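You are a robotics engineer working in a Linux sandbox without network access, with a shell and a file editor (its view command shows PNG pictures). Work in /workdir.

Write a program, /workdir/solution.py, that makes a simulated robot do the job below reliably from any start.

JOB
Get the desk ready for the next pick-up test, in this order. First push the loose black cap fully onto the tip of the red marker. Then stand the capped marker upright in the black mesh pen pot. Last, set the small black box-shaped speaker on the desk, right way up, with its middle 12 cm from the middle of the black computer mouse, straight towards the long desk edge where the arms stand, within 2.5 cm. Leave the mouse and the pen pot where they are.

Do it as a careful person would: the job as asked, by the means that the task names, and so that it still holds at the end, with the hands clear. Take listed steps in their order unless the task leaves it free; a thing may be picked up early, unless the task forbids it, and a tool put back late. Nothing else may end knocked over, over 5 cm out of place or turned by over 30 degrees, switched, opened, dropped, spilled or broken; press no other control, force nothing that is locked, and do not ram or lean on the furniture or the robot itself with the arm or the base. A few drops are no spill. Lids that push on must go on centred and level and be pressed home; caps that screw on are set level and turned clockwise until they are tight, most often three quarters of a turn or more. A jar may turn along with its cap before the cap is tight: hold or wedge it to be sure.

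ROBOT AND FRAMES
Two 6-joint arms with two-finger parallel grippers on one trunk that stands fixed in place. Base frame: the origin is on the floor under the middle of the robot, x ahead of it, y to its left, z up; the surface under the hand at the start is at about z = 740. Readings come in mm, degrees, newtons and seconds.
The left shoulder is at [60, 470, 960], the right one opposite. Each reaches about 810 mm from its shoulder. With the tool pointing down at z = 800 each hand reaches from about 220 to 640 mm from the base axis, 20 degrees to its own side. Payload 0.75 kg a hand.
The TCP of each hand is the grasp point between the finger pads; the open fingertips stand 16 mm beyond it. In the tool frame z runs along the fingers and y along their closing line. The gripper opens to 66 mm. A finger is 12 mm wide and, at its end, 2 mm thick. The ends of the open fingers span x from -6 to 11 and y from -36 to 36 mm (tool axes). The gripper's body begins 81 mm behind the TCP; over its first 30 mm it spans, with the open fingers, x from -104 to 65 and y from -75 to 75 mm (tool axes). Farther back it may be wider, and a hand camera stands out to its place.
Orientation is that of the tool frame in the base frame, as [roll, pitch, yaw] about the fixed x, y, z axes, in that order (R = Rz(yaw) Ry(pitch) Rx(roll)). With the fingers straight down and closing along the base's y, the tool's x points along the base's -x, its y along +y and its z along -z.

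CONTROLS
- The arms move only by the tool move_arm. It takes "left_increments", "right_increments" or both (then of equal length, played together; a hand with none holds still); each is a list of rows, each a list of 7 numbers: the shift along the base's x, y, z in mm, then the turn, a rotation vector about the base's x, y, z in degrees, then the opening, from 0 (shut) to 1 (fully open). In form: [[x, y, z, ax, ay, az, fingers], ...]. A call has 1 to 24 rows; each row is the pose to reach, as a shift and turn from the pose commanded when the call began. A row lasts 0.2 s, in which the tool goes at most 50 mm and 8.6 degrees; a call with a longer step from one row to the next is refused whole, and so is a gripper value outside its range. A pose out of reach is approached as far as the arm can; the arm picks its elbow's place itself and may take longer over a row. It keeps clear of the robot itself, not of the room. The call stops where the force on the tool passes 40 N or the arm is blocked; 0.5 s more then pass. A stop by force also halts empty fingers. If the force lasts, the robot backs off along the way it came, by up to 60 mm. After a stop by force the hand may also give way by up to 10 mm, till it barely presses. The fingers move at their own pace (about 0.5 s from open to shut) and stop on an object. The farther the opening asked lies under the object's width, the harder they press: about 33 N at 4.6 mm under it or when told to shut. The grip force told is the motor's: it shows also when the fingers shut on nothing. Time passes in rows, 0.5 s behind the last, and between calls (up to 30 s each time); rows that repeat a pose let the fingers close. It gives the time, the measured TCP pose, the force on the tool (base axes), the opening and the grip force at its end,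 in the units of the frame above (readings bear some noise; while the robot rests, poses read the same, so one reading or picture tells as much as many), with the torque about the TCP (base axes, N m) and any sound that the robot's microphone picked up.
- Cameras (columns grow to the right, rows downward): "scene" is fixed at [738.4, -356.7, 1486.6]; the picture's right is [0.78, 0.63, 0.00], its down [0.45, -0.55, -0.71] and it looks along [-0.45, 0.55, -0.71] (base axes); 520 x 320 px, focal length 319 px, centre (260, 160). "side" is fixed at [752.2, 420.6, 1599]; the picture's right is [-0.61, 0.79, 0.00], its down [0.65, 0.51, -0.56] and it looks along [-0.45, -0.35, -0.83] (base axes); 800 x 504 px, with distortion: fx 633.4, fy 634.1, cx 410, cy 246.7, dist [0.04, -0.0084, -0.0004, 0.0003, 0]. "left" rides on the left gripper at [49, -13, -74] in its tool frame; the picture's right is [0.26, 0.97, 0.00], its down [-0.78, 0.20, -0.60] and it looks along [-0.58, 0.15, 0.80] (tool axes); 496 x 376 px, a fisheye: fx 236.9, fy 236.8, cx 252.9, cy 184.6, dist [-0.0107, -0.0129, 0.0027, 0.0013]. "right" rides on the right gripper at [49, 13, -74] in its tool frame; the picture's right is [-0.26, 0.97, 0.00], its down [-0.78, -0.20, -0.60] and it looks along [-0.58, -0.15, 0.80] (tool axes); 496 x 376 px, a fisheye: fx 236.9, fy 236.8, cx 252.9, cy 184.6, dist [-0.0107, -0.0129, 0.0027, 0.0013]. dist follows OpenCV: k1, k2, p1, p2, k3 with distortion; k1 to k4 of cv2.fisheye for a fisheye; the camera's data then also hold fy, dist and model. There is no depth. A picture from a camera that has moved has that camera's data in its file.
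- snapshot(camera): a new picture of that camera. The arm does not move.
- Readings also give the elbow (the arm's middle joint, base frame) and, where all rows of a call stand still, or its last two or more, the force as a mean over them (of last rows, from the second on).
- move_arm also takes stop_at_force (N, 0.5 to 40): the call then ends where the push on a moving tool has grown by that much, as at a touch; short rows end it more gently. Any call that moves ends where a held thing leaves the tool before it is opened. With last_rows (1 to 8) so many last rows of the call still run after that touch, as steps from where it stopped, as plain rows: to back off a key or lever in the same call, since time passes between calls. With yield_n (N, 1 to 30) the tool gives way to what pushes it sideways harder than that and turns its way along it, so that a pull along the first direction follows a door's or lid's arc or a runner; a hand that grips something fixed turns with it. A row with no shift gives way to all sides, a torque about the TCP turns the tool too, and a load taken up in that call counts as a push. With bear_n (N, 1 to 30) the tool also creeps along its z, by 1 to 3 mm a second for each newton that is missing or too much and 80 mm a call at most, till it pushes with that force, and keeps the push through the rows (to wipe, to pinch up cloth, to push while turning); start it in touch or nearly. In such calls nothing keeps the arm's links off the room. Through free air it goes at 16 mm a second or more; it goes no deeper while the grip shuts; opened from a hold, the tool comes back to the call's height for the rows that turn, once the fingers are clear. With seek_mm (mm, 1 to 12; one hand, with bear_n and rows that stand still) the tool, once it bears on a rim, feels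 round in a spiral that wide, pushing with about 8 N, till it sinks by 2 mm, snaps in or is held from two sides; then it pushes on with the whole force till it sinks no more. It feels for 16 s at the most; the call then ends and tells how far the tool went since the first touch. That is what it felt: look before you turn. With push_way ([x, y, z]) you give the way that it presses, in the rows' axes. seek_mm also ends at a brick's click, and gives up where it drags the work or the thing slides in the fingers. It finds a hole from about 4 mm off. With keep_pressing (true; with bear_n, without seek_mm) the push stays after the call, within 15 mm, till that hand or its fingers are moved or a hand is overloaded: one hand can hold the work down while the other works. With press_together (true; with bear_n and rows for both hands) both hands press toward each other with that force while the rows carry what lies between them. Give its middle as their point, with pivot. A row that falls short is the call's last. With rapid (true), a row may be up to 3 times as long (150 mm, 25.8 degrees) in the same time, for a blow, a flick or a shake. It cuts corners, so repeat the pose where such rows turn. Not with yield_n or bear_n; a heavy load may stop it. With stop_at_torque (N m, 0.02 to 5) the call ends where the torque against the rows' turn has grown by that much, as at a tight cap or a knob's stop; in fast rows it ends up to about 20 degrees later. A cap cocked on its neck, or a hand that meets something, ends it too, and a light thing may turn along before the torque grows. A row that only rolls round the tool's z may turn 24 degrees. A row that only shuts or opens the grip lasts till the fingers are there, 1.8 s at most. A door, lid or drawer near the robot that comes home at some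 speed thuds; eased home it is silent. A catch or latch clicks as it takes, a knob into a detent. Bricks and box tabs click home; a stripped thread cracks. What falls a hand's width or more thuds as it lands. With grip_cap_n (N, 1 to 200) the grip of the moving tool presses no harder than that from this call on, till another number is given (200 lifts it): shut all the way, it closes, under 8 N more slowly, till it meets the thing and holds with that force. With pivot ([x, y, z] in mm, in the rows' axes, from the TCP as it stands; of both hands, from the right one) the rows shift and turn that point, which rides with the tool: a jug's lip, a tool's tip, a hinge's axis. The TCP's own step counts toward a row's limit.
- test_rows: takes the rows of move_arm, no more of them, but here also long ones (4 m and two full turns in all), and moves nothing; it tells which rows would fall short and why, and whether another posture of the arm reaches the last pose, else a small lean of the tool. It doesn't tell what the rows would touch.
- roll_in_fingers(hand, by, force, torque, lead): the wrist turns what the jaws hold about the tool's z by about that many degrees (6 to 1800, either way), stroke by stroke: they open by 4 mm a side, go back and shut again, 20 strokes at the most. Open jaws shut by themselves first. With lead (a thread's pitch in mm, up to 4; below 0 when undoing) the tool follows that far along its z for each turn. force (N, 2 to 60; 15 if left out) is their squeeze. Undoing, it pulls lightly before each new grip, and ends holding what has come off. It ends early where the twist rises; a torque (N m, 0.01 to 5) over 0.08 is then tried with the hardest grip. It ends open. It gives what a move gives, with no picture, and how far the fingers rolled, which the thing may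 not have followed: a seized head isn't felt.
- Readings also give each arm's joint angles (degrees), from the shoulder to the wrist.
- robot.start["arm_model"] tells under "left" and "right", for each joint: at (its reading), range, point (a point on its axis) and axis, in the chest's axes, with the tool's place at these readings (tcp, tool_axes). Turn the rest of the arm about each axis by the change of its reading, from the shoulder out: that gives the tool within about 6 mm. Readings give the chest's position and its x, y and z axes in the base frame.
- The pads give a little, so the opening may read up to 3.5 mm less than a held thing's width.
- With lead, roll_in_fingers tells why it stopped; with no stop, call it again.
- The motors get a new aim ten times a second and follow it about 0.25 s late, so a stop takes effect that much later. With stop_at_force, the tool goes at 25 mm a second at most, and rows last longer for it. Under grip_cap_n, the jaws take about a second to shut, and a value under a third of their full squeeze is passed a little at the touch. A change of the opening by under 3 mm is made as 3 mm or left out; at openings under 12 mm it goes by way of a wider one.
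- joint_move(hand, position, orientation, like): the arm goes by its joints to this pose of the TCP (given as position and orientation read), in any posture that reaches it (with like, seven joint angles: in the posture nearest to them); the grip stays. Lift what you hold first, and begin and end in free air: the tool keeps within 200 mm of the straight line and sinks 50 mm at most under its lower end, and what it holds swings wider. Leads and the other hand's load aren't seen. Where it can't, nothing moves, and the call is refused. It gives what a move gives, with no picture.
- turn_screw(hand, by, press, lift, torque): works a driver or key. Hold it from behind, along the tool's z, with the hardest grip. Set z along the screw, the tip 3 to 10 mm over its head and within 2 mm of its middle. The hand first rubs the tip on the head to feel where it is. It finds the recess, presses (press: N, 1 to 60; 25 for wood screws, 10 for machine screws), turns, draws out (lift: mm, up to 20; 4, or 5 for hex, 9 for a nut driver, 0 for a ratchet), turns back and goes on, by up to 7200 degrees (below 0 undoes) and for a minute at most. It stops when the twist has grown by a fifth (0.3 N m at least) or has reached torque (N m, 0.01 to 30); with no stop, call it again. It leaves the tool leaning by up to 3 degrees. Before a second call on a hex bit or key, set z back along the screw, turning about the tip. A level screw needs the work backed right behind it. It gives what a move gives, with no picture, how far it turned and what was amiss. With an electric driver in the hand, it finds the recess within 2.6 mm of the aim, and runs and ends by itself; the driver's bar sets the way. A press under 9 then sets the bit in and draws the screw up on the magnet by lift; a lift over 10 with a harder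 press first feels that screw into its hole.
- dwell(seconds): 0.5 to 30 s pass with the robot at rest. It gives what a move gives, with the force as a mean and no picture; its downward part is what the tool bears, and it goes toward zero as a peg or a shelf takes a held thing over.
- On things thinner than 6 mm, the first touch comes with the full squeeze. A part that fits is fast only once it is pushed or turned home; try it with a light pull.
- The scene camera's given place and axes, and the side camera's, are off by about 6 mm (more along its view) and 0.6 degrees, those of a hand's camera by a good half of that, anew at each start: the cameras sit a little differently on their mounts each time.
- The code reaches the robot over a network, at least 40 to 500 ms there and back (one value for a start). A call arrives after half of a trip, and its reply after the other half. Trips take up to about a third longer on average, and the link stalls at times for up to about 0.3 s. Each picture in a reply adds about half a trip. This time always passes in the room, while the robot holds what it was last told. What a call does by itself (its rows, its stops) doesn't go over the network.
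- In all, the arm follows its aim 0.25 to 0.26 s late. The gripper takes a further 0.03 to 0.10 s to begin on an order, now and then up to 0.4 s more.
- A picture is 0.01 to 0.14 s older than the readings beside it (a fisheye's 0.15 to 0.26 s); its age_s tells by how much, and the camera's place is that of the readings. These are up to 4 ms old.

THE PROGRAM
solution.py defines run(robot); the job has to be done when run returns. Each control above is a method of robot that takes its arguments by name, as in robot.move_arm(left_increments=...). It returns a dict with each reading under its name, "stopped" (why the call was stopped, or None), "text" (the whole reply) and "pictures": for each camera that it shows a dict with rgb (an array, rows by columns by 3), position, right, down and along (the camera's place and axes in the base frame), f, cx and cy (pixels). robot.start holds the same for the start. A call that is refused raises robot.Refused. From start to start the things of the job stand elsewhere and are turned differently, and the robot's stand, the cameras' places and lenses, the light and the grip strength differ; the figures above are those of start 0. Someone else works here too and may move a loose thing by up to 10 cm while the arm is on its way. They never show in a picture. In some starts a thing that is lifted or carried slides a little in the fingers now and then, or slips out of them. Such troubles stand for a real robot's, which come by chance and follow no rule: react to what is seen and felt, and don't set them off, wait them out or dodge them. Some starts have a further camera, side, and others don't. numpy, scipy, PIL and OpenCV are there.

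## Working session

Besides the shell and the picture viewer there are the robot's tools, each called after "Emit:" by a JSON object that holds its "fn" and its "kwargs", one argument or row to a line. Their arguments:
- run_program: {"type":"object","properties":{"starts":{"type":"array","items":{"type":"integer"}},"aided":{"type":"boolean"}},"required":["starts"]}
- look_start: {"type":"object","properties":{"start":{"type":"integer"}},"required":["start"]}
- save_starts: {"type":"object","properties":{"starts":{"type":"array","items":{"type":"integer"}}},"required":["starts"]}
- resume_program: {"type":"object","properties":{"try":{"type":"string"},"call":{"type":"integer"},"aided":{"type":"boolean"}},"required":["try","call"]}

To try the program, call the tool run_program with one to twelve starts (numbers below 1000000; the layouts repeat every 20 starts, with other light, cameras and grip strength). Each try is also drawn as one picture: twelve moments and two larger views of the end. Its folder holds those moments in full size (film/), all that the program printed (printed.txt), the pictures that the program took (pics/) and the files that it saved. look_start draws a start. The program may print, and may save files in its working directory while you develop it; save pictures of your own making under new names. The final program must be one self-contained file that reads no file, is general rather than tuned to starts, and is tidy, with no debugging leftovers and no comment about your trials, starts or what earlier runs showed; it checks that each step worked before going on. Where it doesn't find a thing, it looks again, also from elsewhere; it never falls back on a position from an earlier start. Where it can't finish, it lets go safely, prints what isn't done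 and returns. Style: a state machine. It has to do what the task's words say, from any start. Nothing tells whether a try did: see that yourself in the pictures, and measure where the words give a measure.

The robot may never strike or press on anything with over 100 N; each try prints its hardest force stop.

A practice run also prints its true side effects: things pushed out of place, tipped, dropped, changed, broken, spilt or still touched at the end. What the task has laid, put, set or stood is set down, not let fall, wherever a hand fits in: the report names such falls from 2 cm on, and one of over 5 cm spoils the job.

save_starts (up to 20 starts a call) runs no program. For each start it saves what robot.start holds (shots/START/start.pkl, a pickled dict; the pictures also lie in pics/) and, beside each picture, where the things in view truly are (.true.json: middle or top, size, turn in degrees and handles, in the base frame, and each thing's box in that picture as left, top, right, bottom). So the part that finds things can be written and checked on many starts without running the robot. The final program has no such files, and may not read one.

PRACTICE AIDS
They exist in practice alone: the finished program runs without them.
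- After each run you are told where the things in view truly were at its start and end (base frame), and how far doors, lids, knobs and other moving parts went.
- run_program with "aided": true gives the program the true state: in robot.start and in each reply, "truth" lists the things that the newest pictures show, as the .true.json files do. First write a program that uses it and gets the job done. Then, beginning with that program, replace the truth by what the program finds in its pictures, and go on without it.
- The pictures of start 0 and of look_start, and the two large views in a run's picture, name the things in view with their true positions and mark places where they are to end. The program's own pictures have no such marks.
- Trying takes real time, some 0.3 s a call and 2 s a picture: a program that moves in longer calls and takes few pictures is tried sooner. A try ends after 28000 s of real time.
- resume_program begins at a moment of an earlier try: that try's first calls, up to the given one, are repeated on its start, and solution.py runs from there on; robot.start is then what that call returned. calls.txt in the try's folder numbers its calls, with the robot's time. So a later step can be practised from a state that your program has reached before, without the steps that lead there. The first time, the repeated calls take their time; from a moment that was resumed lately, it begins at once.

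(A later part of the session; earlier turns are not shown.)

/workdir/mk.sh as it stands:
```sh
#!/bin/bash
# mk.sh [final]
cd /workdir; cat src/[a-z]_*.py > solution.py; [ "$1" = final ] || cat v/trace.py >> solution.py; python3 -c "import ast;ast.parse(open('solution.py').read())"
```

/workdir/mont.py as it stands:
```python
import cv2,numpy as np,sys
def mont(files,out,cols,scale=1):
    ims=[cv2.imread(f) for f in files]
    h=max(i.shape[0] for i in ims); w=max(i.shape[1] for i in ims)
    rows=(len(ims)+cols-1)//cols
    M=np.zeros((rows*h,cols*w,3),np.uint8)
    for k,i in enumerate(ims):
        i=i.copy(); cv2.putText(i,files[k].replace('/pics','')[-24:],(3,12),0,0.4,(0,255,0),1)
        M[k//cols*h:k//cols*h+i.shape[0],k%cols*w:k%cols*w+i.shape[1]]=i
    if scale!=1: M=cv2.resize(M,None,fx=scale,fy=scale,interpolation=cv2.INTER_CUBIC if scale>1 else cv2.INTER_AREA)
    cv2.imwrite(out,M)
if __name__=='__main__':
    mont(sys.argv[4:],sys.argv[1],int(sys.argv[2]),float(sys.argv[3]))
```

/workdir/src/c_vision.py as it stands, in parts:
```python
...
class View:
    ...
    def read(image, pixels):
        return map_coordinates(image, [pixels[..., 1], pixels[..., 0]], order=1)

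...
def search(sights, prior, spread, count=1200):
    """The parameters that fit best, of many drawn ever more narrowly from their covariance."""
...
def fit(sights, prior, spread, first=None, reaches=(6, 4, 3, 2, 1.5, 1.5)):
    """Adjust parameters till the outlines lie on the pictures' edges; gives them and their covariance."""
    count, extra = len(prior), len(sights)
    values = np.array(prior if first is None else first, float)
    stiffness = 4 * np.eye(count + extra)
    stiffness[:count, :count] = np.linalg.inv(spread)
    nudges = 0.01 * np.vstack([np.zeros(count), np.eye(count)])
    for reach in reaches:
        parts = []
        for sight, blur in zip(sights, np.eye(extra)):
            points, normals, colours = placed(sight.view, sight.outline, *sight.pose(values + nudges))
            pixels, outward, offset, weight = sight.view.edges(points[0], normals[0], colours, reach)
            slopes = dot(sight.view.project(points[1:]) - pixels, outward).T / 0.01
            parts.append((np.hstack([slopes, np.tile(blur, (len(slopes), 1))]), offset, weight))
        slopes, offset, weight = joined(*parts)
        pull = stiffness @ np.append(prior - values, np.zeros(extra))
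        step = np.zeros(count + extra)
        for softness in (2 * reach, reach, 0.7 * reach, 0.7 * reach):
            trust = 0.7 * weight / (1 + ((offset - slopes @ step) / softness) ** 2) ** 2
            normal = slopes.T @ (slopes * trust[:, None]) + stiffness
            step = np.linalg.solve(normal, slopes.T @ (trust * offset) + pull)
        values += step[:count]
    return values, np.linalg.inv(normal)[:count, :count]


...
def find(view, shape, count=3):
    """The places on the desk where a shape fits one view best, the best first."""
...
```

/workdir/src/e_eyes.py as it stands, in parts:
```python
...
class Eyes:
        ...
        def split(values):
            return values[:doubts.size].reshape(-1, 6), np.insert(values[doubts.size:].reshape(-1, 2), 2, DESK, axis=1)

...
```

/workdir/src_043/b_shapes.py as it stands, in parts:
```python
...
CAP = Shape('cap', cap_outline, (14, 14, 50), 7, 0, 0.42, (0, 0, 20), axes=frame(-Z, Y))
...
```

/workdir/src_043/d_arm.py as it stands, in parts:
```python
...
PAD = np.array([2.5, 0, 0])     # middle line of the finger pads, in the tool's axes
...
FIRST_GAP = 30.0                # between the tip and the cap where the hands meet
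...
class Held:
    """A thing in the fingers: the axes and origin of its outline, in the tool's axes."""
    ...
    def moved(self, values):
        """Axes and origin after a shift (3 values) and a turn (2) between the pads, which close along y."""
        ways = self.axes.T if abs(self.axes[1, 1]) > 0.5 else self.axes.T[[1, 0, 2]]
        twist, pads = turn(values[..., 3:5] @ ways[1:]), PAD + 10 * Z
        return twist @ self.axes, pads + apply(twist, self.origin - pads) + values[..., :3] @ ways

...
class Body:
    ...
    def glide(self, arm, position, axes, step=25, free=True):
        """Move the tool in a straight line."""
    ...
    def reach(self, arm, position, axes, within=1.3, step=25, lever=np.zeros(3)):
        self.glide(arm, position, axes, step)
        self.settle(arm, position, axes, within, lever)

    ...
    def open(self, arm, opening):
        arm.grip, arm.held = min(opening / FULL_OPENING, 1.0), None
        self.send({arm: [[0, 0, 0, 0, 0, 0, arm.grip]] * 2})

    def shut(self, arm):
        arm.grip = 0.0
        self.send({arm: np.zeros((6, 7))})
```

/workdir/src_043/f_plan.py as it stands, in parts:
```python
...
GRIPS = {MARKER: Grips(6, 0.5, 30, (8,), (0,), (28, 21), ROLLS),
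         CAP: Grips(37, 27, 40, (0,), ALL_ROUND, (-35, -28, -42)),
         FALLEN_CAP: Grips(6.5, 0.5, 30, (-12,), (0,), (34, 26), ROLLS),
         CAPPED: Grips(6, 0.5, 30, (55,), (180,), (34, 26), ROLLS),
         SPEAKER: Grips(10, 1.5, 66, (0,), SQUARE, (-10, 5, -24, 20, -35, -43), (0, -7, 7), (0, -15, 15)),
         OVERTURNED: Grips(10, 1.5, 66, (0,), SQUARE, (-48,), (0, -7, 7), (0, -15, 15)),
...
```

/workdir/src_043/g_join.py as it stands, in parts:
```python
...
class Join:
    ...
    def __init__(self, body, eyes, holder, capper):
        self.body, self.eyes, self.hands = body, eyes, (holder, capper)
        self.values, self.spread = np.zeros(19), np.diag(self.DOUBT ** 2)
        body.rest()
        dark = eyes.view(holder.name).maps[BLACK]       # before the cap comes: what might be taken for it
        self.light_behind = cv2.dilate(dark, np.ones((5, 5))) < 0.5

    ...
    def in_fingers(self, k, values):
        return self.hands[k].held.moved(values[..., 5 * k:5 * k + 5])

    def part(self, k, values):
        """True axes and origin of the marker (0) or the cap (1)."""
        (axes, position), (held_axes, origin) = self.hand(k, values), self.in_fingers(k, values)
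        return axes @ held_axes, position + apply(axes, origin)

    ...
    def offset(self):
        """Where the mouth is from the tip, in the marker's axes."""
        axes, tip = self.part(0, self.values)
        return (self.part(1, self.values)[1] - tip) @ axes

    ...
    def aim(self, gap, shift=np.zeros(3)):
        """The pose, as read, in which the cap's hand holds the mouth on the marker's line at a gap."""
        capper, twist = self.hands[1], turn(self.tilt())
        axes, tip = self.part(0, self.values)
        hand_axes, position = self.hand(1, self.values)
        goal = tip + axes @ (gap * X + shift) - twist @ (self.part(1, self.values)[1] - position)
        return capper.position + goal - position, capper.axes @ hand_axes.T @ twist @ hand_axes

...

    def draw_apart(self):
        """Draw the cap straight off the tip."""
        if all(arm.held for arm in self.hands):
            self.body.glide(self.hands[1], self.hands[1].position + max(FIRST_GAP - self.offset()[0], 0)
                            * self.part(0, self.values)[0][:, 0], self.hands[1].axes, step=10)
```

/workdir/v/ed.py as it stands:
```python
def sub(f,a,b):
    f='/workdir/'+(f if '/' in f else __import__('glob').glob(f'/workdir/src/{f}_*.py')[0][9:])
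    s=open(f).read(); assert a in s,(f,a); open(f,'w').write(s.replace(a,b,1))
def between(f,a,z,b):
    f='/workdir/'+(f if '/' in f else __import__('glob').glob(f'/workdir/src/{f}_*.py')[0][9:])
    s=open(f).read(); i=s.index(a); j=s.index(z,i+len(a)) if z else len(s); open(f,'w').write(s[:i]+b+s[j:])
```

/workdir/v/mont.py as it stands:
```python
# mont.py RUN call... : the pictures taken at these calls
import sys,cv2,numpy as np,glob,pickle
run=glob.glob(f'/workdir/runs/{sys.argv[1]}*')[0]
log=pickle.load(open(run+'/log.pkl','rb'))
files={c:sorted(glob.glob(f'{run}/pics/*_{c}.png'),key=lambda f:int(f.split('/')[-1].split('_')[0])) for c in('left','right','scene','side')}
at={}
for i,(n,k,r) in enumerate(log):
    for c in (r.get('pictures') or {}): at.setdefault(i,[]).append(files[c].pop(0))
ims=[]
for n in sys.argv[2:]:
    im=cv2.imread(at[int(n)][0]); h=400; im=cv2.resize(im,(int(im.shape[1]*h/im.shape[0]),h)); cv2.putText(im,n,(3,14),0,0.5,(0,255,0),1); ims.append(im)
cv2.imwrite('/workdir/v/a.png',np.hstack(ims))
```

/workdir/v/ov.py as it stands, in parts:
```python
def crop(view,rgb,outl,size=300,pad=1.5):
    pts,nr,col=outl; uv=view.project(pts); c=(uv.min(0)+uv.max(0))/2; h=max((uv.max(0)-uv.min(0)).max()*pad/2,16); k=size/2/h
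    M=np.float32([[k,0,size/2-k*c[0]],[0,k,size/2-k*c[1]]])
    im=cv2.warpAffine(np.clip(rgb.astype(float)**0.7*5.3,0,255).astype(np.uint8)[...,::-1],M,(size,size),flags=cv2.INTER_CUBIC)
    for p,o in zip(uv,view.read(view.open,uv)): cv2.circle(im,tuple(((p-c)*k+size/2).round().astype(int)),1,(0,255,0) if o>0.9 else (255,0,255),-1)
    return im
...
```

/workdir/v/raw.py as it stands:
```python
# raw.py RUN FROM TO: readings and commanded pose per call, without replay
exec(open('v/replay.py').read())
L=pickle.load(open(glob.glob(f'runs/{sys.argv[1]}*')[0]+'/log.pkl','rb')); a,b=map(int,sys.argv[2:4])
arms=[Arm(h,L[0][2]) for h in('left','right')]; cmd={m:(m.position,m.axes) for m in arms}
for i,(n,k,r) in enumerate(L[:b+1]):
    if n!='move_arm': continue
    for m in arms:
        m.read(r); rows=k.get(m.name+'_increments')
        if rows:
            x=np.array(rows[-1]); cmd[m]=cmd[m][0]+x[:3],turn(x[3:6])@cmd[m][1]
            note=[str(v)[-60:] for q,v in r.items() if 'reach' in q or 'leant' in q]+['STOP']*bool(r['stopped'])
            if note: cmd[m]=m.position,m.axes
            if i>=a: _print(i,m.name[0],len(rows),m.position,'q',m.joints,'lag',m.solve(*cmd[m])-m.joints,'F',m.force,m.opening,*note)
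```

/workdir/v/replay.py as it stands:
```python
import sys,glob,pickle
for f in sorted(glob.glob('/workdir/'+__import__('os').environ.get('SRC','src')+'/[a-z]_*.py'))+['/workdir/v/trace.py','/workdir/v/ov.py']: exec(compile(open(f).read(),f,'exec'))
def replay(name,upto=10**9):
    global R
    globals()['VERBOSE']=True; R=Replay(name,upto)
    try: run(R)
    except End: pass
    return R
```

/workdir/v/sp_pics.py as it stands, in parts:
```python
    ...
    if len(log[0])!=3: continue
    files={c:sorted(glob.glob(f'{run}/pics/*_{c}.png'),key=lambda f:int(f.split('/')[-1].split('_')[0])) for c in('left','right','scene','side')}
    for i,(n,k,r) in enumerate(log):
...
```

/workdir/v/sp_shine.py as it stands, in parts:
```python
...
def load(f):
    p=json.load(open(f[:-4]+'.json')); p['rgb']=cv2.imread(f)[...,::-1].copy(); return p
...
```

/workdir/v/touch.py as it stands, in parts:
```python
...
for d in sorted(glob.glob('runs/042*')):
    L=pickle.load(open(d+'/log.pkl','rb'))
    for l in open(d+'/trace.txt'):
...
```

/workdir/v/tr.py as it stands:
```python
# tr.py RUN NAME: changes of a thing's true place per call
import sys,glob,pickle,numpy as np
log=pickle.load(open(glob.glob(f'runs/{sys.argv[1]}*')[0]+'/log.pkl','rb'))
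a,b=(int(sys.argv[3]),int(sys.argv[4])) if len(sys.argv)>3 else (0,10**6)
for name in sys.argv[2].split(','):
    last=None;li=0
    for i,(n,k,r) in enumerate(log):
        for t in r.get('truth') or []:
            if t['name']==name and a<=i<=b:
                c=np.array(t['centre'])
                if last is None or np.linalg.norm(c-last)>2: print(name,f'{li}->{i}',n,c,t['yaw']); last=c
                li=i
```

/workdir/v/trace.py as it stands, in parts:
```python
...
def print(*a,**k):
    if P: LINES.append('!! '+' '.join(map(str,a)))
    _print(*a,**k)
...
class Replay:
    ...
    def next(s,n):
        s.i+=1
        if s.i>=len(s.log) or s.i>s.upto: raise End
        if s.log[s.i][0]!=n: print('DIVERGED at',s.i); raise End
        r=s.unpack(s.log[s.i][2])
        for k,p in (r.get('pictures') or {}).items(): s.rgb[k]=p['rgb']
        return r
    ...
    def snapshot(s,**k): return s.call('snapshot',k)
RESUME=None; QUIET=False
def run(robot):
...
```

View /workdir/v/b.png

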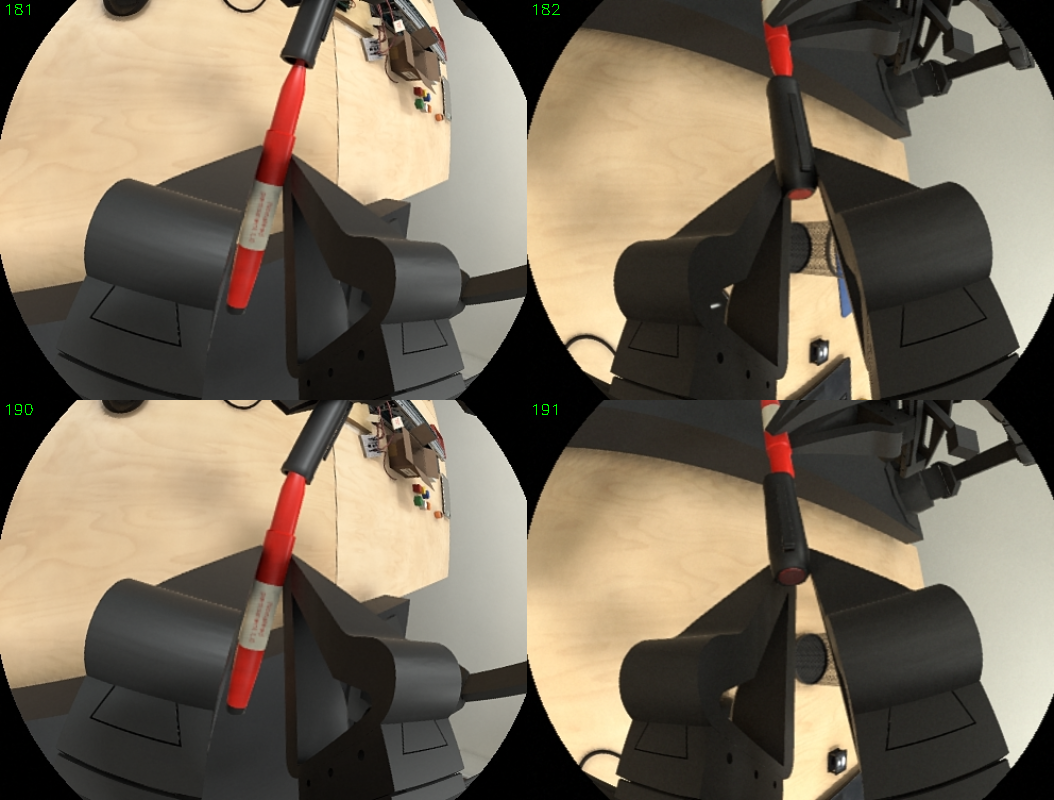

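View /workdir/v/a.png

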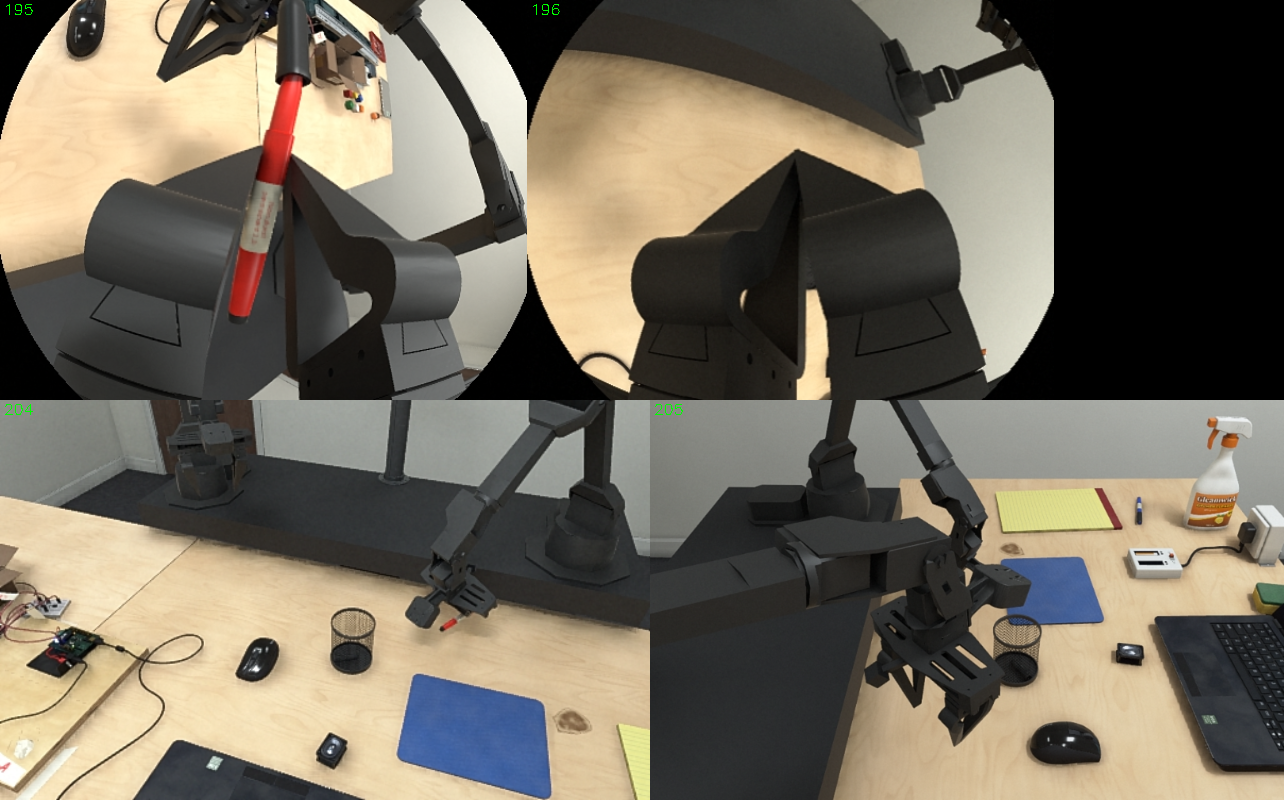

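```bash
cd /workdir && python3 - <<'E'
import glob,re
for d in sorted(glob.glob('runs/04[123]*')):
    T=open(d+'/trace.txt').read().split('\n')
    for i,l in enumerate(T):
        if '== take cap' in l:
            rest=T[i:]
            j=next((k for k,x in enumerate(rest) if 'shut' in x),None)
            if j is None: continue
            cl=[x for x in rest[:j] if 'close cap' in x]
            k=next((k for k,x in enumerate(rest) if '== cap_marker' in x),None)
            if k is None or not cl: continue
            inf=[x for x in rest[k:k+4] if 'in_fingers' in x]
            hand=l.split()[5]
            x=inf[0 if hand=='left' else -1] if inf else ''
            pe=sum('stroke -19' in y for y in T)
            print(d[5:8],d[-2:],hand[0],l.split()[7],rest[j].split()[4],re.search(r'e\[.*',cl[-1])[0][:42],'|',re.sub(r'array|\s+',' ',x[x.find('[(')+1:])[:48],pe)
E
```

```text
041 40 l (-35,) 12.3 e[-4. -7.] z-3 skew [-1.6  1.9  0.8] | (0.75,  ([-0.4, -0.3, 0.5, 2.9, -0.1])), (0.74,  1
041 41 r (-35,) 11.2 e[4. 4.] z0 skew [ 1.6 -2.1  1. ] | (0.78,  ([-1.6, 0.6, 2.4, -0.8, -0.1])), (0.77,  1
041 46 l (-35,) 6.4 e[ 6. -6.] z-2 skew [-3.2 -3.   0.1] | (0.81,  ([ 1.3, 0.2, -1.7, -0.7, -0.3])), (0.81, 3
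041 46 l (-28,) 11.6 e[-2.  4.] z-2 skew [-0.1  0.6 -0.2] | (0.81,  ([ 1.3, 0.2, -1.7, -0.7, -0.3])), (0.81, 3
041 52 l (-42,) 12.2 e[13. 11.] z-5 skew [-0.3 -3.8 -2.6] | (0.73,  ([-4.8, -0.2, -0.3, 3.3, -0. ])), (0.72, 2
041 58 r (-28,) 11.8 e[-2. -2.] z-5 skew [ 2.3 -0.7  0.3] | (0.81,  ([0.7, 0.5, 0. , 1.4, 0.4])), (0.81,  ([ 1
041 59 l (-42,) 11.6 e[ 8. 12.] z-4 skew [ 1.2 -2.1 -1.9] | (0.69,  ([-3.4, 0.4, 0.6, -2.3, -0.1])), (0.78,  1
041 60 l (-35,) 12.2 e[-3. -7.] z-3 skew [-1.4  1.1  0.5] | (0.81,  ([-1.1, -0.1, 0.8, 1.3, -0.1])), (0.81,  0
041 61 r (-35,) 10.7 e[3. 5.] z1 skew [ 2.1 -2.5  1.4] | (0.87,  ([ 1. , 0.6, 2. , -3. , 0.1])), (0.87,   1
041 62 l (-28,) 11.5 e[-5. -5.] z-7 skew [-5.6 -0.1  1.8] | (0.89,  ([ 2.8, -0.4, -0.8, 2. , -0.4])), (0.87, 6
041 62 l (-42,) 11.5 e[-5. -5.] z-7 skew [-5.6 -0.1  1.8] | (0.89,  ([ 2.8, -0.4, -0.8, 2. , -0.4])), (0.87, 6
041 63 l (-35,) 11.7 e[-2. -6.] z-1 skew [-2.1  3.1  1.2] | (0.84,  ([ 1.1, 0.1, -0.3, 0.4, -0. ])), (0.84,  1
041 64 l (-35,) 11.4 e[ 2. -6.] z-4 skew [-2.9  0.1  0.6] | (0.86,  ([-1.6, -0.9, 2.6, 0.3, -0.6])), (0.85,  3
041 65 l (-42,) 11.5 e[-3. -3.] z-5 skew [-1.9  1.4  0.6] | (0.77,  ([-1.2, -0.3, 0.2, 0.8, -0.1])), (0.76,  1
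042 52 l (-42,) 12.2 e[13. 11.] z-4 skew [-0.2 -3.8 -2.2] | (0.72,  ([-1.5, -0.1, 0.8, -0.7, 0. ])), (0.67,  1
042 60 l (-35,) 12.2 e[-3. -8.] z-3 skew [-1.2  1.1  0.7] | (0.8,  ([-0.9, -0.1, 0.8, 1.7, 0.1])), (0.67,  ( 1
042 62 l (-28,) 11.8 e[-3. -8.] z0 skew [-0.8  3.2  1. ] | (0.8,  ([-0.7, 0.1, -1.2, 0.8, -0. ])), (0.8,  ( 2
042 63 l (-35,) 11.6 e[-2. -6.] z-0 skew [-2.2  3.2  1.2] | (0.8,  ([-0.1, 0. , -0.6, 0.8, -0.1])), (0.8,  ( 3
042 66 l (-35,) 9.6 e[ 5. -7.] z-2 skew [-3.4 -2.2  0.1] | (0.81,  ([-0.3, -1.1, 2.4, -1.1, -0.3])), (0.83, 2
042 67 l (-35,) 11.3 e[ 5. -6.] z1 skew [-0.2 -0.7 -0.4] | (0.77,  ([-3. , -0.5, 1.4, -0.8, 0.1])), (0.82,  1
042 68 l (-42,) 11.7 e[7. 9.] z-5 skew [ 0.7 -1.1 -1.6] | (0.83,  ([-0.9, -0. , -0.8, 0.8, -0.1])), (0.83, 1
042 69 r (-35,) 12.0 e[-1. -0.] z-1 skew [-1.2 -0.9  0.2] | (0.63,  ([-1.4, 0.6, 0.8, -0.2, 0.3])), (0.77,   4
042 70 l (-42,) 11.5 e[ 7. -1.] z2 skew [ 1.3 -3.1 -0.8] | (0.88,  ([ 0.7, -0.9, 1.5, 2.4, -0.7])), (0.78,  2
042 71 l (-35,) 11.8 e[2. 0.] z-3 skew [ 0.3 -3.6 -0.4] | (0.7,  ([-4.8, -0.3, -1.1, 2.2, -0.2])), (0.7,   4
042 73 l (-35,) 12.0 e[3. 2.] z-5 skew [ 2.1  1.1 -1.2] | (0.77,  ([-2.1, -0.3, -0.4, 1.6, -0.2])), (0.77, 4
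042 73 r (-35, 12.0 e[3. 2.] z-5 skew [ 2.1  1.1 -1.2] | (0.67,  ([-1.7, 0.2, -0.2, 2.3, 0.2])), (0.67,   4
042 73 l (-42,) 11.6 e[5. 2.] z-2 skew [-2.3  1.3 -0.9] | (0.77,  ([-2.1, -0.3, -0.4, 1.6, -0.2])), (0.77, 4
042 74 l (-42,) 11.5 e[ 4. -2.] z1 skew [ 0.6 -1.2 -0.5] | (0.92,  ([ 3.1, -0.6, 1.7, 1.4, -0. ])), (0.84,  2
043 68 l (-42,) 11.3 e[8. 7.] z-5 skew [ 0.  -2.5 -3.1] | (0.73,  ([ 0.1, 0.1, 0.6, -0.4, 0.2])), (0.74,   1
043 72 l (-42,) 12.2 e[14. 11.] z-5 skew [-1.1 -3.6 -2.6] | (0.81,  ([ 0.2, -0.6, 0.5, 1.8, -0.4])), (0.68,  4
043 75 l (-35,) 11.6 e[13.  5.] z5 skew [ 3.4 -5.7 -1.8] | (0.62,  ([-6.8, -0.3, -0.1, -0.4, -0.1])), (0.62 7
043 76 l (-42,) 11.6 e[-0. -4.] z-3 skew [-2.   1.1  0.5] | (0.85,  ([-0.5, -0.4, 0.5, 2.6, -0.2])), (0.83,  4
043 77 l (-42,) 12.0 e[5. 2.] z-2 skew [ 1.1 -3.  -1.6] | (0.81,  ([-2.9, -0.2, 1.3, -1.3, 0. ])), (0.81,  2
043 78 r (-28,) 12.2 e[-3. -2.] z-4 skew [ 2.6 -1.   0.8] | (0.79,  ([-0.1, 0.4, -0.4, 1.2, 0.2])), (0.79,   1
043 79 l (-42,) 11.5 e[ 7. 13.] z-3 skew [ 1.7 -0.9 -1.9] | (0.75,  ([-1.5, 0.2, -0.6, -1. , -0.2])), (0.88, 1
043 80 l (-35,) 12.2 e[-3. -7.] z-3 skew [-1.7  1.5  0.9] | (0.8,  ([-0.6, -0.2, 0.3, 3.1, -0.1])), (0.81,   1
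043 81 r (-35,) 9.4 e[3. 5.] z0 skew [ 1.5 -2.3  1.6] | (0.87,  ([ 3.6, 0.1, 3.2, -1.4, -0.6])), (0.87,  10
043 82 l (-28,) 11.5 e[-3. -8.] z0 skew [-1.   2.5  1.3] | (0.86,  ([ 0.7, 0.1, -0.5, -0.9, -0. ])), (0.86, 3
043 83 l (-35,) 11.5 e[-1. -7.] z-1 skew [-2.2  2.8  1.2] | (0.71,  ([-0.3, -0.2, -1. , 2.1, -0.3])), (0.62, 2
043 84 l (-35,) 11.4 e[ 0. -3.] z-3 skew [-1.6  1.3  0. ] | (0.74,  ([-1.8, -0.6, 1.8, -0.4, -0.4])), (0.74, 1
```

```bash
cd /workdir && grep -A2 "== cap_marker" runs/043_start78/trace.txt runs/042_start66/trace.txt runs/043_start80/trace.txt runs/041_start61/trace.txt | cut -c1-90; cat > v/crop.py <<'E'
# crop.py RUN:call ... -> centre crops enlarged
import sys,cv2,numpy as np,glob,pickle
ims=[]
for a in sys.argv[1:]:
    r,n=a.split(':'); run=glob.glob(f'/workdir/runs/{r}*')[0]
    log=pickle.load(open(run+'/log.pkl','rb'))
    files={c:sorted(glob.glob(f'{run}/pics/*_{c}.png'),key=lambda f:int(f.split('/')[-1].split('_')[0])) for c in('left','right','scene','side')}
    at={}
    for i,(m,k,q) in enumerate(log):
        for c in (q.get('pictures') or {}): at.setdefault(i,[]).append(files[c].pop(0))
    im=cv2.imread(at[int(n)][0])[50:250,190:320]; im=(255*(im/255.)**0.55).astype(np.uint8); im=cv2.resize(im,None,fx=2.4,fy=2.4,interpolation=cv2.INTER_CUBIC); cv2.putText(im,a[-9:],(3,14),0,0.5,(0,255,0),1); ims.append(im)
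cv2.imwrite('/workdir/v/a.png',np.hstack(ims))
E
```

```text
runs/043_start78/trace.txt:[140 291s] == cap_marker
runs/043_start78/trace.txt-[141 291s]    in_fingers [(0.77, array([ 0.1, -0.1, -1.3, -3. ,
runs/043_start78/trace.txt-[142 291s]    in_fingers [(0.79, array([-0.1,  0.4, -0.4,  1.2,
--
runs/042_start66/trace.txt:[55 131s] == cap_marker
runs/042_start66/trace.txt-[56 131s]    in_fingers [(0.81, array([-0.3, -1.1,  2.4, -1.1, 
runs/042_start66/trace.txt-[57 131s]    in_fingers [(0.78, array([-3.2,  0.1, -0.8,  2.1, 
--
runs/042_start66/trace.txt:[113 228s] == cap_marker
runs/042_start66/trace.txt-[114 228s]    in_fingers [(0.69, array([ 1.3,  0.3,  1.8, -4. ,
runs/042_start66/trace.txt-[115 228s]    in_fingers [(0.76, array([-0.2, -0.1, -0.3, -1.6,
--
runs/043_start80/trace.txt:[59 105s] == cap_marker
runs/043_start80/trace.txt-[60 105s]    in_fingers [(0.8, array([-0.6, -0.2,  0.3,  3.1, -
runs/043_start80/trace.txt-[61 105s]    in_fingers [(0.66, array([-2.7,  0.3, -0.8,  3.2, 
--
runs/041_start61/trace.txt:[120 210s] == cap_marker
runs/041_start61/trace.txt-[121 210s]    in_fingers [(0.68, array([-3. , -0.2,  0.2, -2.9,
runs/041_start61/trace.txt-[122 210s]    in_fingers [(0.87, array([ 1. ,  0.6,  2. , -3. ,
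```

```bash
cd /workdir && python3 v/crop.py 043_start81:127 043_start78:142 042_start66:56 043_start80:60
```

```text
(no output)
```

View /workdir/v/a.png

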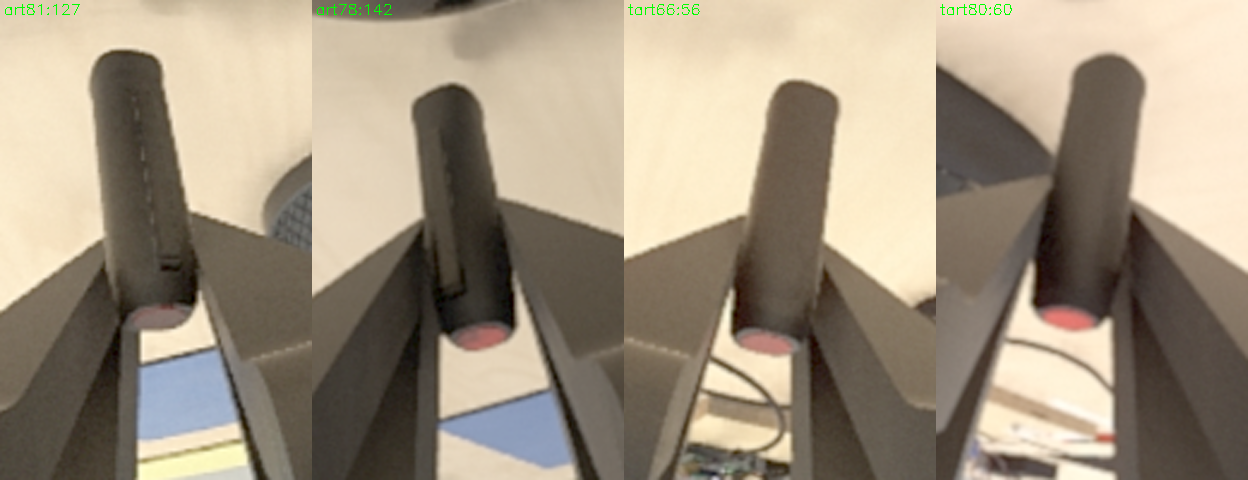

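```bash
cd /workdir && python3 - <<'E'
import glob,re,collections
D=collections.defaultdict(list)
for d in sorted(glob.glob('runs/0[34]*')):
    try: T=open(d+'/trace.txt').read().split('\n')
    except: continue
    name=None
    for l in T:
        m=re.search(r'== take (\w+)',l)
        if m: name=m[1]
        m=re.search(r'shut \w+ (\S+)',l)
        if m: D[name].append(float(m[1]))
for k,v in D.items(): print(k,sorted(collections.Counter(round(x*2)/2 for x in v).items()))
E
python3 - <<'E'
exec(open('/workdir/v/ed.py').read())
sub('g','''        self.body, self.eyes, self.hands = body, eyes, (holder, capper)
''','''        self.body, self.eyes, self.hands = body, eyes, (holder, capper)
        self.holds = [holder.held, capper.held]
''')
sub('g','return self.hands[k].held.moved(values[..., 5 * k:5 * k + 5])','return self.holds[k].moved(values[..., 5 * k:5 * k + 5])')
between('g','    def draw_apart',None,'''    def catch(self):
        """Take hold again of a cap that has slipped out of the fingers and hangs on the tip."""
        capper, gap, axes = self.hands[1], self.offset()[0], self.holds[1].axes
        self.holds[1] = Held(CAP, axes, PAD + 10 * Z + (GRIPS[CAP].height - 3) * axes[:, 0])
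        self.values[5:10] = 0
        self.body.open(capper, 30)
        self.body.reach(capper, *self.aim(gap), step=8)
        self.body.shut(capper)
        if capper.opening > CAP.size[1] - 5:
            capper.held = self.holds[1]

    def draw_apart(self):
        """Draw the cap straight off the tip."""
        holder, capper = self.hands
        if holder.held and not capper.held and self.offset()[0] < -6:
            self.catch()
        if holder.held and capper.held:
            way = max(FIRST_GAP - self.offset()[0], 0) * self.part(0, self.values)[0][:, 0]
            self.body.glide(capper, capper.position + way, capper.axes, step=10)


''')
E
grep -n "^18[5-8]\b\|^ *18[5-8]" runs/043_start81/calls.txt | cut -c1-200; head -5 runs/043_start81/calls.txt | cut -c1-200; sed -i "s/^RESUME=None/RESUME=('043_start81',187)/" v/trace.py; ./mk.sh
```

```text
marker [(0.0, 1), (10.0, 8), (10.5, 71), (11.0, 6), (11.5, 3)]
cap [(6.5, 1), (9.5, 2), (10.5, 5), (11.0, 1), (11.5, 31), (12.0, 28), (12.5, 3)]
speaker [(31.5, 5), (32.0, 7), (32.5, 2), (33.0, 27), (33.5, 29), (34.0, 7), (34.5, 5), (36.0, 2), (43.5, 1), (44.0, 3), (44.5, 3), (45.0, 4), (46.0, 1), (46.5, 1), (47.0, 1)]
None [(0.0, 2), (31.5, 3), (32.0, 4), (32.5, 8), (33.0, 20), (33.5, 57), (34.0, 38), (34.5, 10), (35.0, 1)]
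185:185 305.0 s move_arm
186:186 307.7 s move_arm
187:187 310.3 s move_arm
188:188 310.5 s snapshot
1 9.6 s move_arm
2 9.8 s snapshot
3 10.0 s snapshot
4 10.3 s snapshot
5 10.5 s snapshot
```

Emit:
{"fn": "resume_program", "kwargs": {
  "try": "043_start81",
  "call": 187,
  "aided": true
}}

```text
start 81: the program ran to its end; ended at 656 s after 201 calls; force stops 0; side effects: none; picture: runs/044_start81/film.png
truly, at the start (base frame, mm): red marker middle [413.0, 0.0, 746.0], turned -90.0 degrees; pen pot middle [437.0, 79.0, 789.0], turned 167.0 degrees; small speaker middle [646.0, 113.0, 750.0], turned 170.0 degrees; desk top [595.0, -350.0, 740.0], turned -90.0 degrees; computer mouse middle [505.0, -84.0, 760.0], turned -89.0 degrees; red marker cap middle [500.0, -20.0, 765.0], turned -90.0 degrees; main mouse button middle [531.0, -71.0, 763.0], turned to -0.0 degrees (shut 0.0, open 2.0); menu mouse button middle [535.0, -96.0, 762.0], turned to -0.0 degrees (shut 0.0, open 2.0); scroll wheel middle [536.0, -83.0, 761.0], turned to -0.0 degrees (shut 0.0, open 360.0); mouse mat middle [520.0, 320.0, 742.0], turned -87.0 degrees; small usb plug middle [592.0, -362.0, 772.0], turned -2.0 degrees
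truly, at the end (base frame, mm): red marker middle [436.0, 53.0, 807.0], turned -93.0 degrees; pen pot middle [437.0, 77.0, 789.0], turned 169.0 degrees; small speaker middle [389.0, -81.0, 750.0], turned 137.0 degrees; desk top [595.0, -350.0, 740.0], turned -90.0 degrees; computer mouse middle [505.0, -84.0, 760.0], turned -89.0 degrees; red marker cap middle [435.0, 45.0, 857.0], turned -94.0 degrees; menu mouse button middle [535.0, -96.0, 762.0], turned to -0.0 degrees (shut 0.0, open 2.0); mouse mat middle [520.0, 320.0, 742.0], turned -87.0 degrees; scroll wheel middle [536.0, -83.0, 761.0], turned to -0.0 degrees (shut 0.0, open 360.0); main mouse button middle [531.0, -71.0, 763.0], turned to -0.0 degrees (shut 0.0, open 2.0); small usb plug middle [592.0, -362.0, 772.0], turned -2.0 degrees; round power plug middle [645.0, -384.0, 774.0], turned -2.0 degrees; usb cable middle [665.0, -235.0, 747.0]; seventh lead plug middle [626.0, -439.0, 785.0], turned -92.0 degrees; eighth lead plug middle [618.0, -450.0, 785.0], turned -92.0 degrees; board power socket middle [645.0, -400.0, 774.0], slid to 0.0 (shut 0.0, open 0.0)
truly, parts that move: main mouse button turns from 0 (shut) to 2 (open) degrees: -0 at the start, -0 to -0 on the way, -0 at the end; menu mouse button turns from 0 (shut) to 2 (open) degrees: -0 at the start, -0 to -0 on the way, -0 at the end; scroll wheel turns from 0 (shut) to 360 (open) degrees: -0 at the start, -0 to -0 on the way, -0 at the end; board power socket slides from 0 (shut) to 0 (open) mm: 0 at the start, 0 to 0 on the way, 0 at the end; forward arrow key slides from 0 (shut) to 2 (open) mm: -0 at the start, -0 to -0 on the way, -0 at the end; down arrow key slides from 0 (shut) to 2 (open) mm: -0 at the start, -0 to -0 on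 the way, -0 at the end; back arrow key slides from 0 (shut) to 2 (open) mm: -0 at the start, -0 to -0 on the way, -0 at the end; second ctrl key slides from 0 (shut) to 2 (open) mm: -0 at the start, -0 to -0 on the way, -0 at the end
cap_marker: the cap has slipped out of the right hand
The desk is ready.
389 calls, picks ['marker', 'marker', 'cap', 'speaker'] pecks 11
```

```bash
cd /workdir && sed -i "s/^RESUME=('043_start81',187)/RESUME=None/" v/trace.py; grep -v "seen" runs/044_start81/trace.txt | sed -n '/slipped/,$p' | cut -c1-170; python3 v/tr.py 044_start81 'pen pot'; grep -B12 -A6 STOPPED runs/043_start75/trace.txt | cut -c1-170
```

```text
!! cap_marker: the cap has slipped out of the right hand
[187 310s] == recover
[191 346s]    shut right 12.2 33.4
[192 348s] == survey
[207 369s] == cap_marker
[208 369s]    in_fingers [(0.7, array([-0.3,  0.1, -0.4, -1.2, -0.3])), (0.7, array([-0.7, -0.3, -4.1, -6.3,  0.1]))]
[209 369s]    in_fingers [(0.9, array([ 9.2,  0.1,  0.3, -4.3,  0.1])), (0.9, array([ 10.5,   0.4,  -3.5, -10.5,  -0.3]))]
[229 405s]    look 0.63 0.87 0.44 0.71 off [  7.4   1.1 -32.8] t7.4 true d 12 dp [-15.2  -4.9 -10.8] sk [-1.8 -0.4  1.9 -0.9 -1.1  2.5]
[233 409s]    look 0.66 0.88 0.57 0.19 off [20.2  1.9  0.5] t3.9 true d 19 dp [-14.2  -7.3 -10. ] sk [-2.3 -0.3  3.9 -0.3 -1.1  0.9]
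[237 412s]    look 0.67 0.89 0.59 0.40 off [10.2  2.7 -0.6] t0.8 true d 9 dp [-13.8  -6.8  -9.7] sk [-2.3 -0.2  3.9 -0.4 -1.2  1.1]
[241 415s]    look 0.64 0.93 0.49 0.53 off [ 0.1  1.3 -0.5] t0.3 true d -0 dp [-13.7  -6.5 -10.1] sk [-2.1  0.3  4.1 -0.4 -1.4  1.1]
[245 418s]    look 0.59 0.97 0.45 0.71 off [-7.6  0.7 -0.3] t0.7 true d -8 dp [-14.   -6.5 -10.2] sk [-2.   0.6  4.1 -0.5 -1.6  1.1]
[246 421s]    stroke -19 [-20.4  -0.6   0.1] [0.6, -0.4, -3.2]
[247 422s]    stroke -27 [-27.7  -0.8  -0.3] [-6.5, -4.8, -2.0]
[248 424s]    squeeze 5 [-36.7  -0.3  -1. ] [7.0, 19.0]
[249 426s]    heard snap
[249 426s]    squeeze 12 [-37.6  -1.1  -0.9] [16.0, 21.0]
[250 427s]    squeeze 8 [-37.6  -1.   -0.9] [7.0, 7.0]
[251 429s]    squeeze 0 [-37.6  -1.2  -0.8] [3.0, 4.0]
[254 430s]    look 0.26 0.93 0.62 0.87 off [-38.5  -0.1  -0.4] t0.7 true d -38 dp [-14.8  -4.3 -11. ] sk [-1.4  2.   4.2 -1.1 -2.9  0.9]
[257 433s]    in_fingers [(0.93, array([ 0.2, -0. , -0.5,  0.6, -0. ])), (0.92, array([ 0. , -0.2, -1.5,  1.2, -0.2]))]
[257 433s] == stand_marker
[270 457s]    in_fingers [(0.87, array([-0.7, -0.1,  0.2, -0.6,  0. ])), (0.87, array([-0.7, -0.1,  0.3, -0.7,  0. ]))]
[274 457s]    close pot [435.  77.] h0 s0.35 e[-2. -2.] z-1 skew [-1.5 -1.8  2.1]
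[281 469s]    close pot [439.  73.] h0 s0.36 e[ 2. -6.] z3 skew [-3.4 -1.2  2. ]
[287 480s]    touch -2.4 [-14.3, -12.3, 6.1]
[290 484s] == survey
[304 500s]    red_in True
[304 500s] == take speaker left 4.4 (-35,) []
[314 518s]    close spe [642. 102.] h168 s0.82 e[ -4. -11.] z1 skew [-1.9  3.   2.1]
[319 524s]    close spe [642. 102.] h168 s0.61 e[ -4. -11.] z1 skew [-2.3  3.3  2.1]
[328 546s]    touch 3.0 [7.9, -6.9, 9.4]
[330 550s]    shut left 33.1 33.1
[331 553s] == place_speaker
[343 570s]    in_fingers [(0.71, array([ 3.5, -0.3, -0.3, -2.2, -0.1])), (0.85, array([-1.3, -1.4, -3.4,  2.8, -1.4]))]
[349 586s]    touch 2.5 [-2.2, 5.5, 9.9]
[355 593s]    in_fingers [(0.55, array([-0.7, -6.3,  0.1,  1.8, -1.3])), (0.26, array([  5.9,  -8.5, -18.6,  -2.2,   0.3]))]
[361 606s]    in_fingers [(0.59, array([-1.6, -6.3, -0.3, -0.5,  0.4])), (0.29, array([  5.8,  -7.4, -17.1,  -1.8,   0.9]))]
[367 620s]    in_fingers [(0.56, array([-1.4, -6. ,  0.2,  1.6, -0.6])), (0.27, array([  4.2,  -7.8, -18.6,  -1.6,   0.5]))]
[372 632s]    in_fingers [(0.23, array([-0. ,  0.7, -0. , -0.1,  0.2])), (0.59, array([ -1.6,   0.1, -15.6,  -4.4,  -6. ]))]
[374 636s] == survey
[388 655s]    red_in True
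!! The desk is ready.
!! 389 calls, picks ['marker', 'marker', 'cap', 'speaker'] pecks 11
pen pot 0->0 start [437.  79. 789.] 167.0
[168 249s]    touch -1.8 [-4.7, 10.0, 6.6]
[171 253s] == survey
[175 253s]    seen mou 1.34 e10 | pot 1.27 e9 | spe 1.43 e8
[180 262s]    seen mou 1.37 e3 | pot 1.31 e3 | spe 1.53 e3
[185 271s]    seen mou 1.92 e1 | pot 0.88 e2 | spe 1.59 e2 | mar 0.44 e52
[185 271s]    red_in True
[185 271s] == take speaker left 6.8 (-43,) []
[190 280s]    seen mou 1.43 e3 | pot 1.10 e4 | spe 1.54 e3
[195 291s]    seen mou 0.85 e12 | pot 0.76 e15 | spe 0.57 e15
[195 291s]    close spe [465. 120.] h174 s0.91 e[13. -3.] z5 skew [ 7.  -2.3 -3.6]
[200 298s]    seen mou 1.20 e8 | pot 0.80 e8 | spe 1.10 e10
[200 298s]    close spe [469. 122.] h173 s0.77 e[17. -1.] z5 skew [10.4 -3.9 -3.7]
[208 314s]    STOPPED stopped in row 4 (left hand): the force on the tool passed its limit at 40 N (the readings are from after the stop); the commanded pose is now the m
!! fetch_speaker: stopped in row 4 (left hand): the force on the tool passed its limit at 40 N (the readings are from after the stop); the commanded pose is now the measu
[208 314s] == recover
[209 316s] == survey
[213 316s]    seen mou 0.80 e7 | pot 0.47 e9 | spe 0.37 e9
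[219 328s]    seen mou 1.16 e3 | pot 1.11 e2 | spe 1.48 e3
[224 336s]    seen mou 1.60 e4 | pot 0.92 e4 | spe 1.50 e4 | mar 0.46 e48
```

```bash
cd /workdir && SRC=src_043 python3 v/raw.py 043_start75 190 210 | cut -c1-200; python3 v/tr.py 043_start75 'pen pot,small speaker,red marker' 170 240;  python3 v/mont.py 043_start75 199 210 211 212 && python3 -c "
import cv2,numpy as np
a=cv2.imread('/workdir/v/a.png'); w=527+650; b=a[:,w:]; c=np.zeros((400,w,3),np.uint8); c[:,:b.shape[1]]=b; cv2.imwrite('/workdir/v/a.png',np.vstack([a[:,:w],c]))"
```

```text
191 l 22 [459.1 195.9 827.2] q [-18.   36.7  93.3 -52.1  60.4 112.1] lag [-0.1 -0.1  0.3 -0.5 -2.1  0.9] F [-12.5, 3.1, 3.4] 65.5
196 l 3 [474.2 160.9 805.6] q [-19.6  43.4  89.6 -63.4  58.4 110.8] lag [-0.3  0.2 -0.2 -0.7 -1.8  0.7] F [-12.9, 5.6, 5.9] 65.5
201 l 3 [473.2 141.9 781.7] q [-20.8  49.3  85.6 -67.7  60.2 113.7] lag [-0.3  0.4 -0.4 -0.9 -1.3  1.3] F [-13.5, 5.7, 6.3] 65.5
202 l 4 [474.2 128.8 776.8] q [-22.1  50.6  84.3 -69.4  59.1 114.4] lag [-0.8  0.2 -0.2 -0.6 -1.8  0.6] F [-13.6, 7.0, 6.4] 65.3
203 l 2 [472.3 127.1 776.9] q [-22.3  50.7  84.2 -69.2  59.4 113.9] lag [-1.   0.1 -0.1 -0.2 -1.4  0.3] F [-9.9, 7.3, 6.5] 65.7
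204 l 2 [470.4 125.7 777.3] q [-22.5  50.7  84.2 -69.2  59.7 113.8] lag [-1.   0.1 -0.1 -0.  -1.4  0.2] F [-6.8, 6.8, 7.1] 65.5
205 l 2 [470.7 125.6 776.8] q [-22.5  50.7  84.3 -69.3  59.4 114.2] lag [-1.1  0.5  0.8 -0.3 -2.3  0.4] F [7.8, 4.2, 11.9] 64.7
206 l 3 [471.3 125.4 776.3] q [-22.5  50.8  84.2 -69.5  59.3 114.6] lag [-1.1  1.  -0.2 -0.3 -2.3  0.3] F [-21.7, 17.4, 20.5] 63.7
207 l 4 [471.5 125.4 776.2] q [-22.5  50.9  84.  -69.3  59.4 114.7] lag [-1.1  1.5 -0.2 -0.7 -2.6  0.7] F [-19.8, 18.3, 22.5] 63.3
208 l 4 [471.5 125.5 776.7] q [-22.4  51.   83.9 -69.5  59.9 115. ] lag [0. 0. 0. 0. 0. 0.] F [-2.5, 1.4, 1.5] 65.4 STOP
209 l 4 [471.6 126.1 802.1] q [-22.4  47.5  84.9 -67.9  60.7 111.7] lag [-0.  -1.5  0.5  0.1  0.5  0.1] F [14.9, -6.5, -9.6] 65.5
pen pot 0->170 move_arm [328. 128. 789.] 178.0
small speaker 0->170 move_arm [452. 123. 750.] 170.0
red marker 0->170 move_arm [338. 130. 807.] 18.0
```

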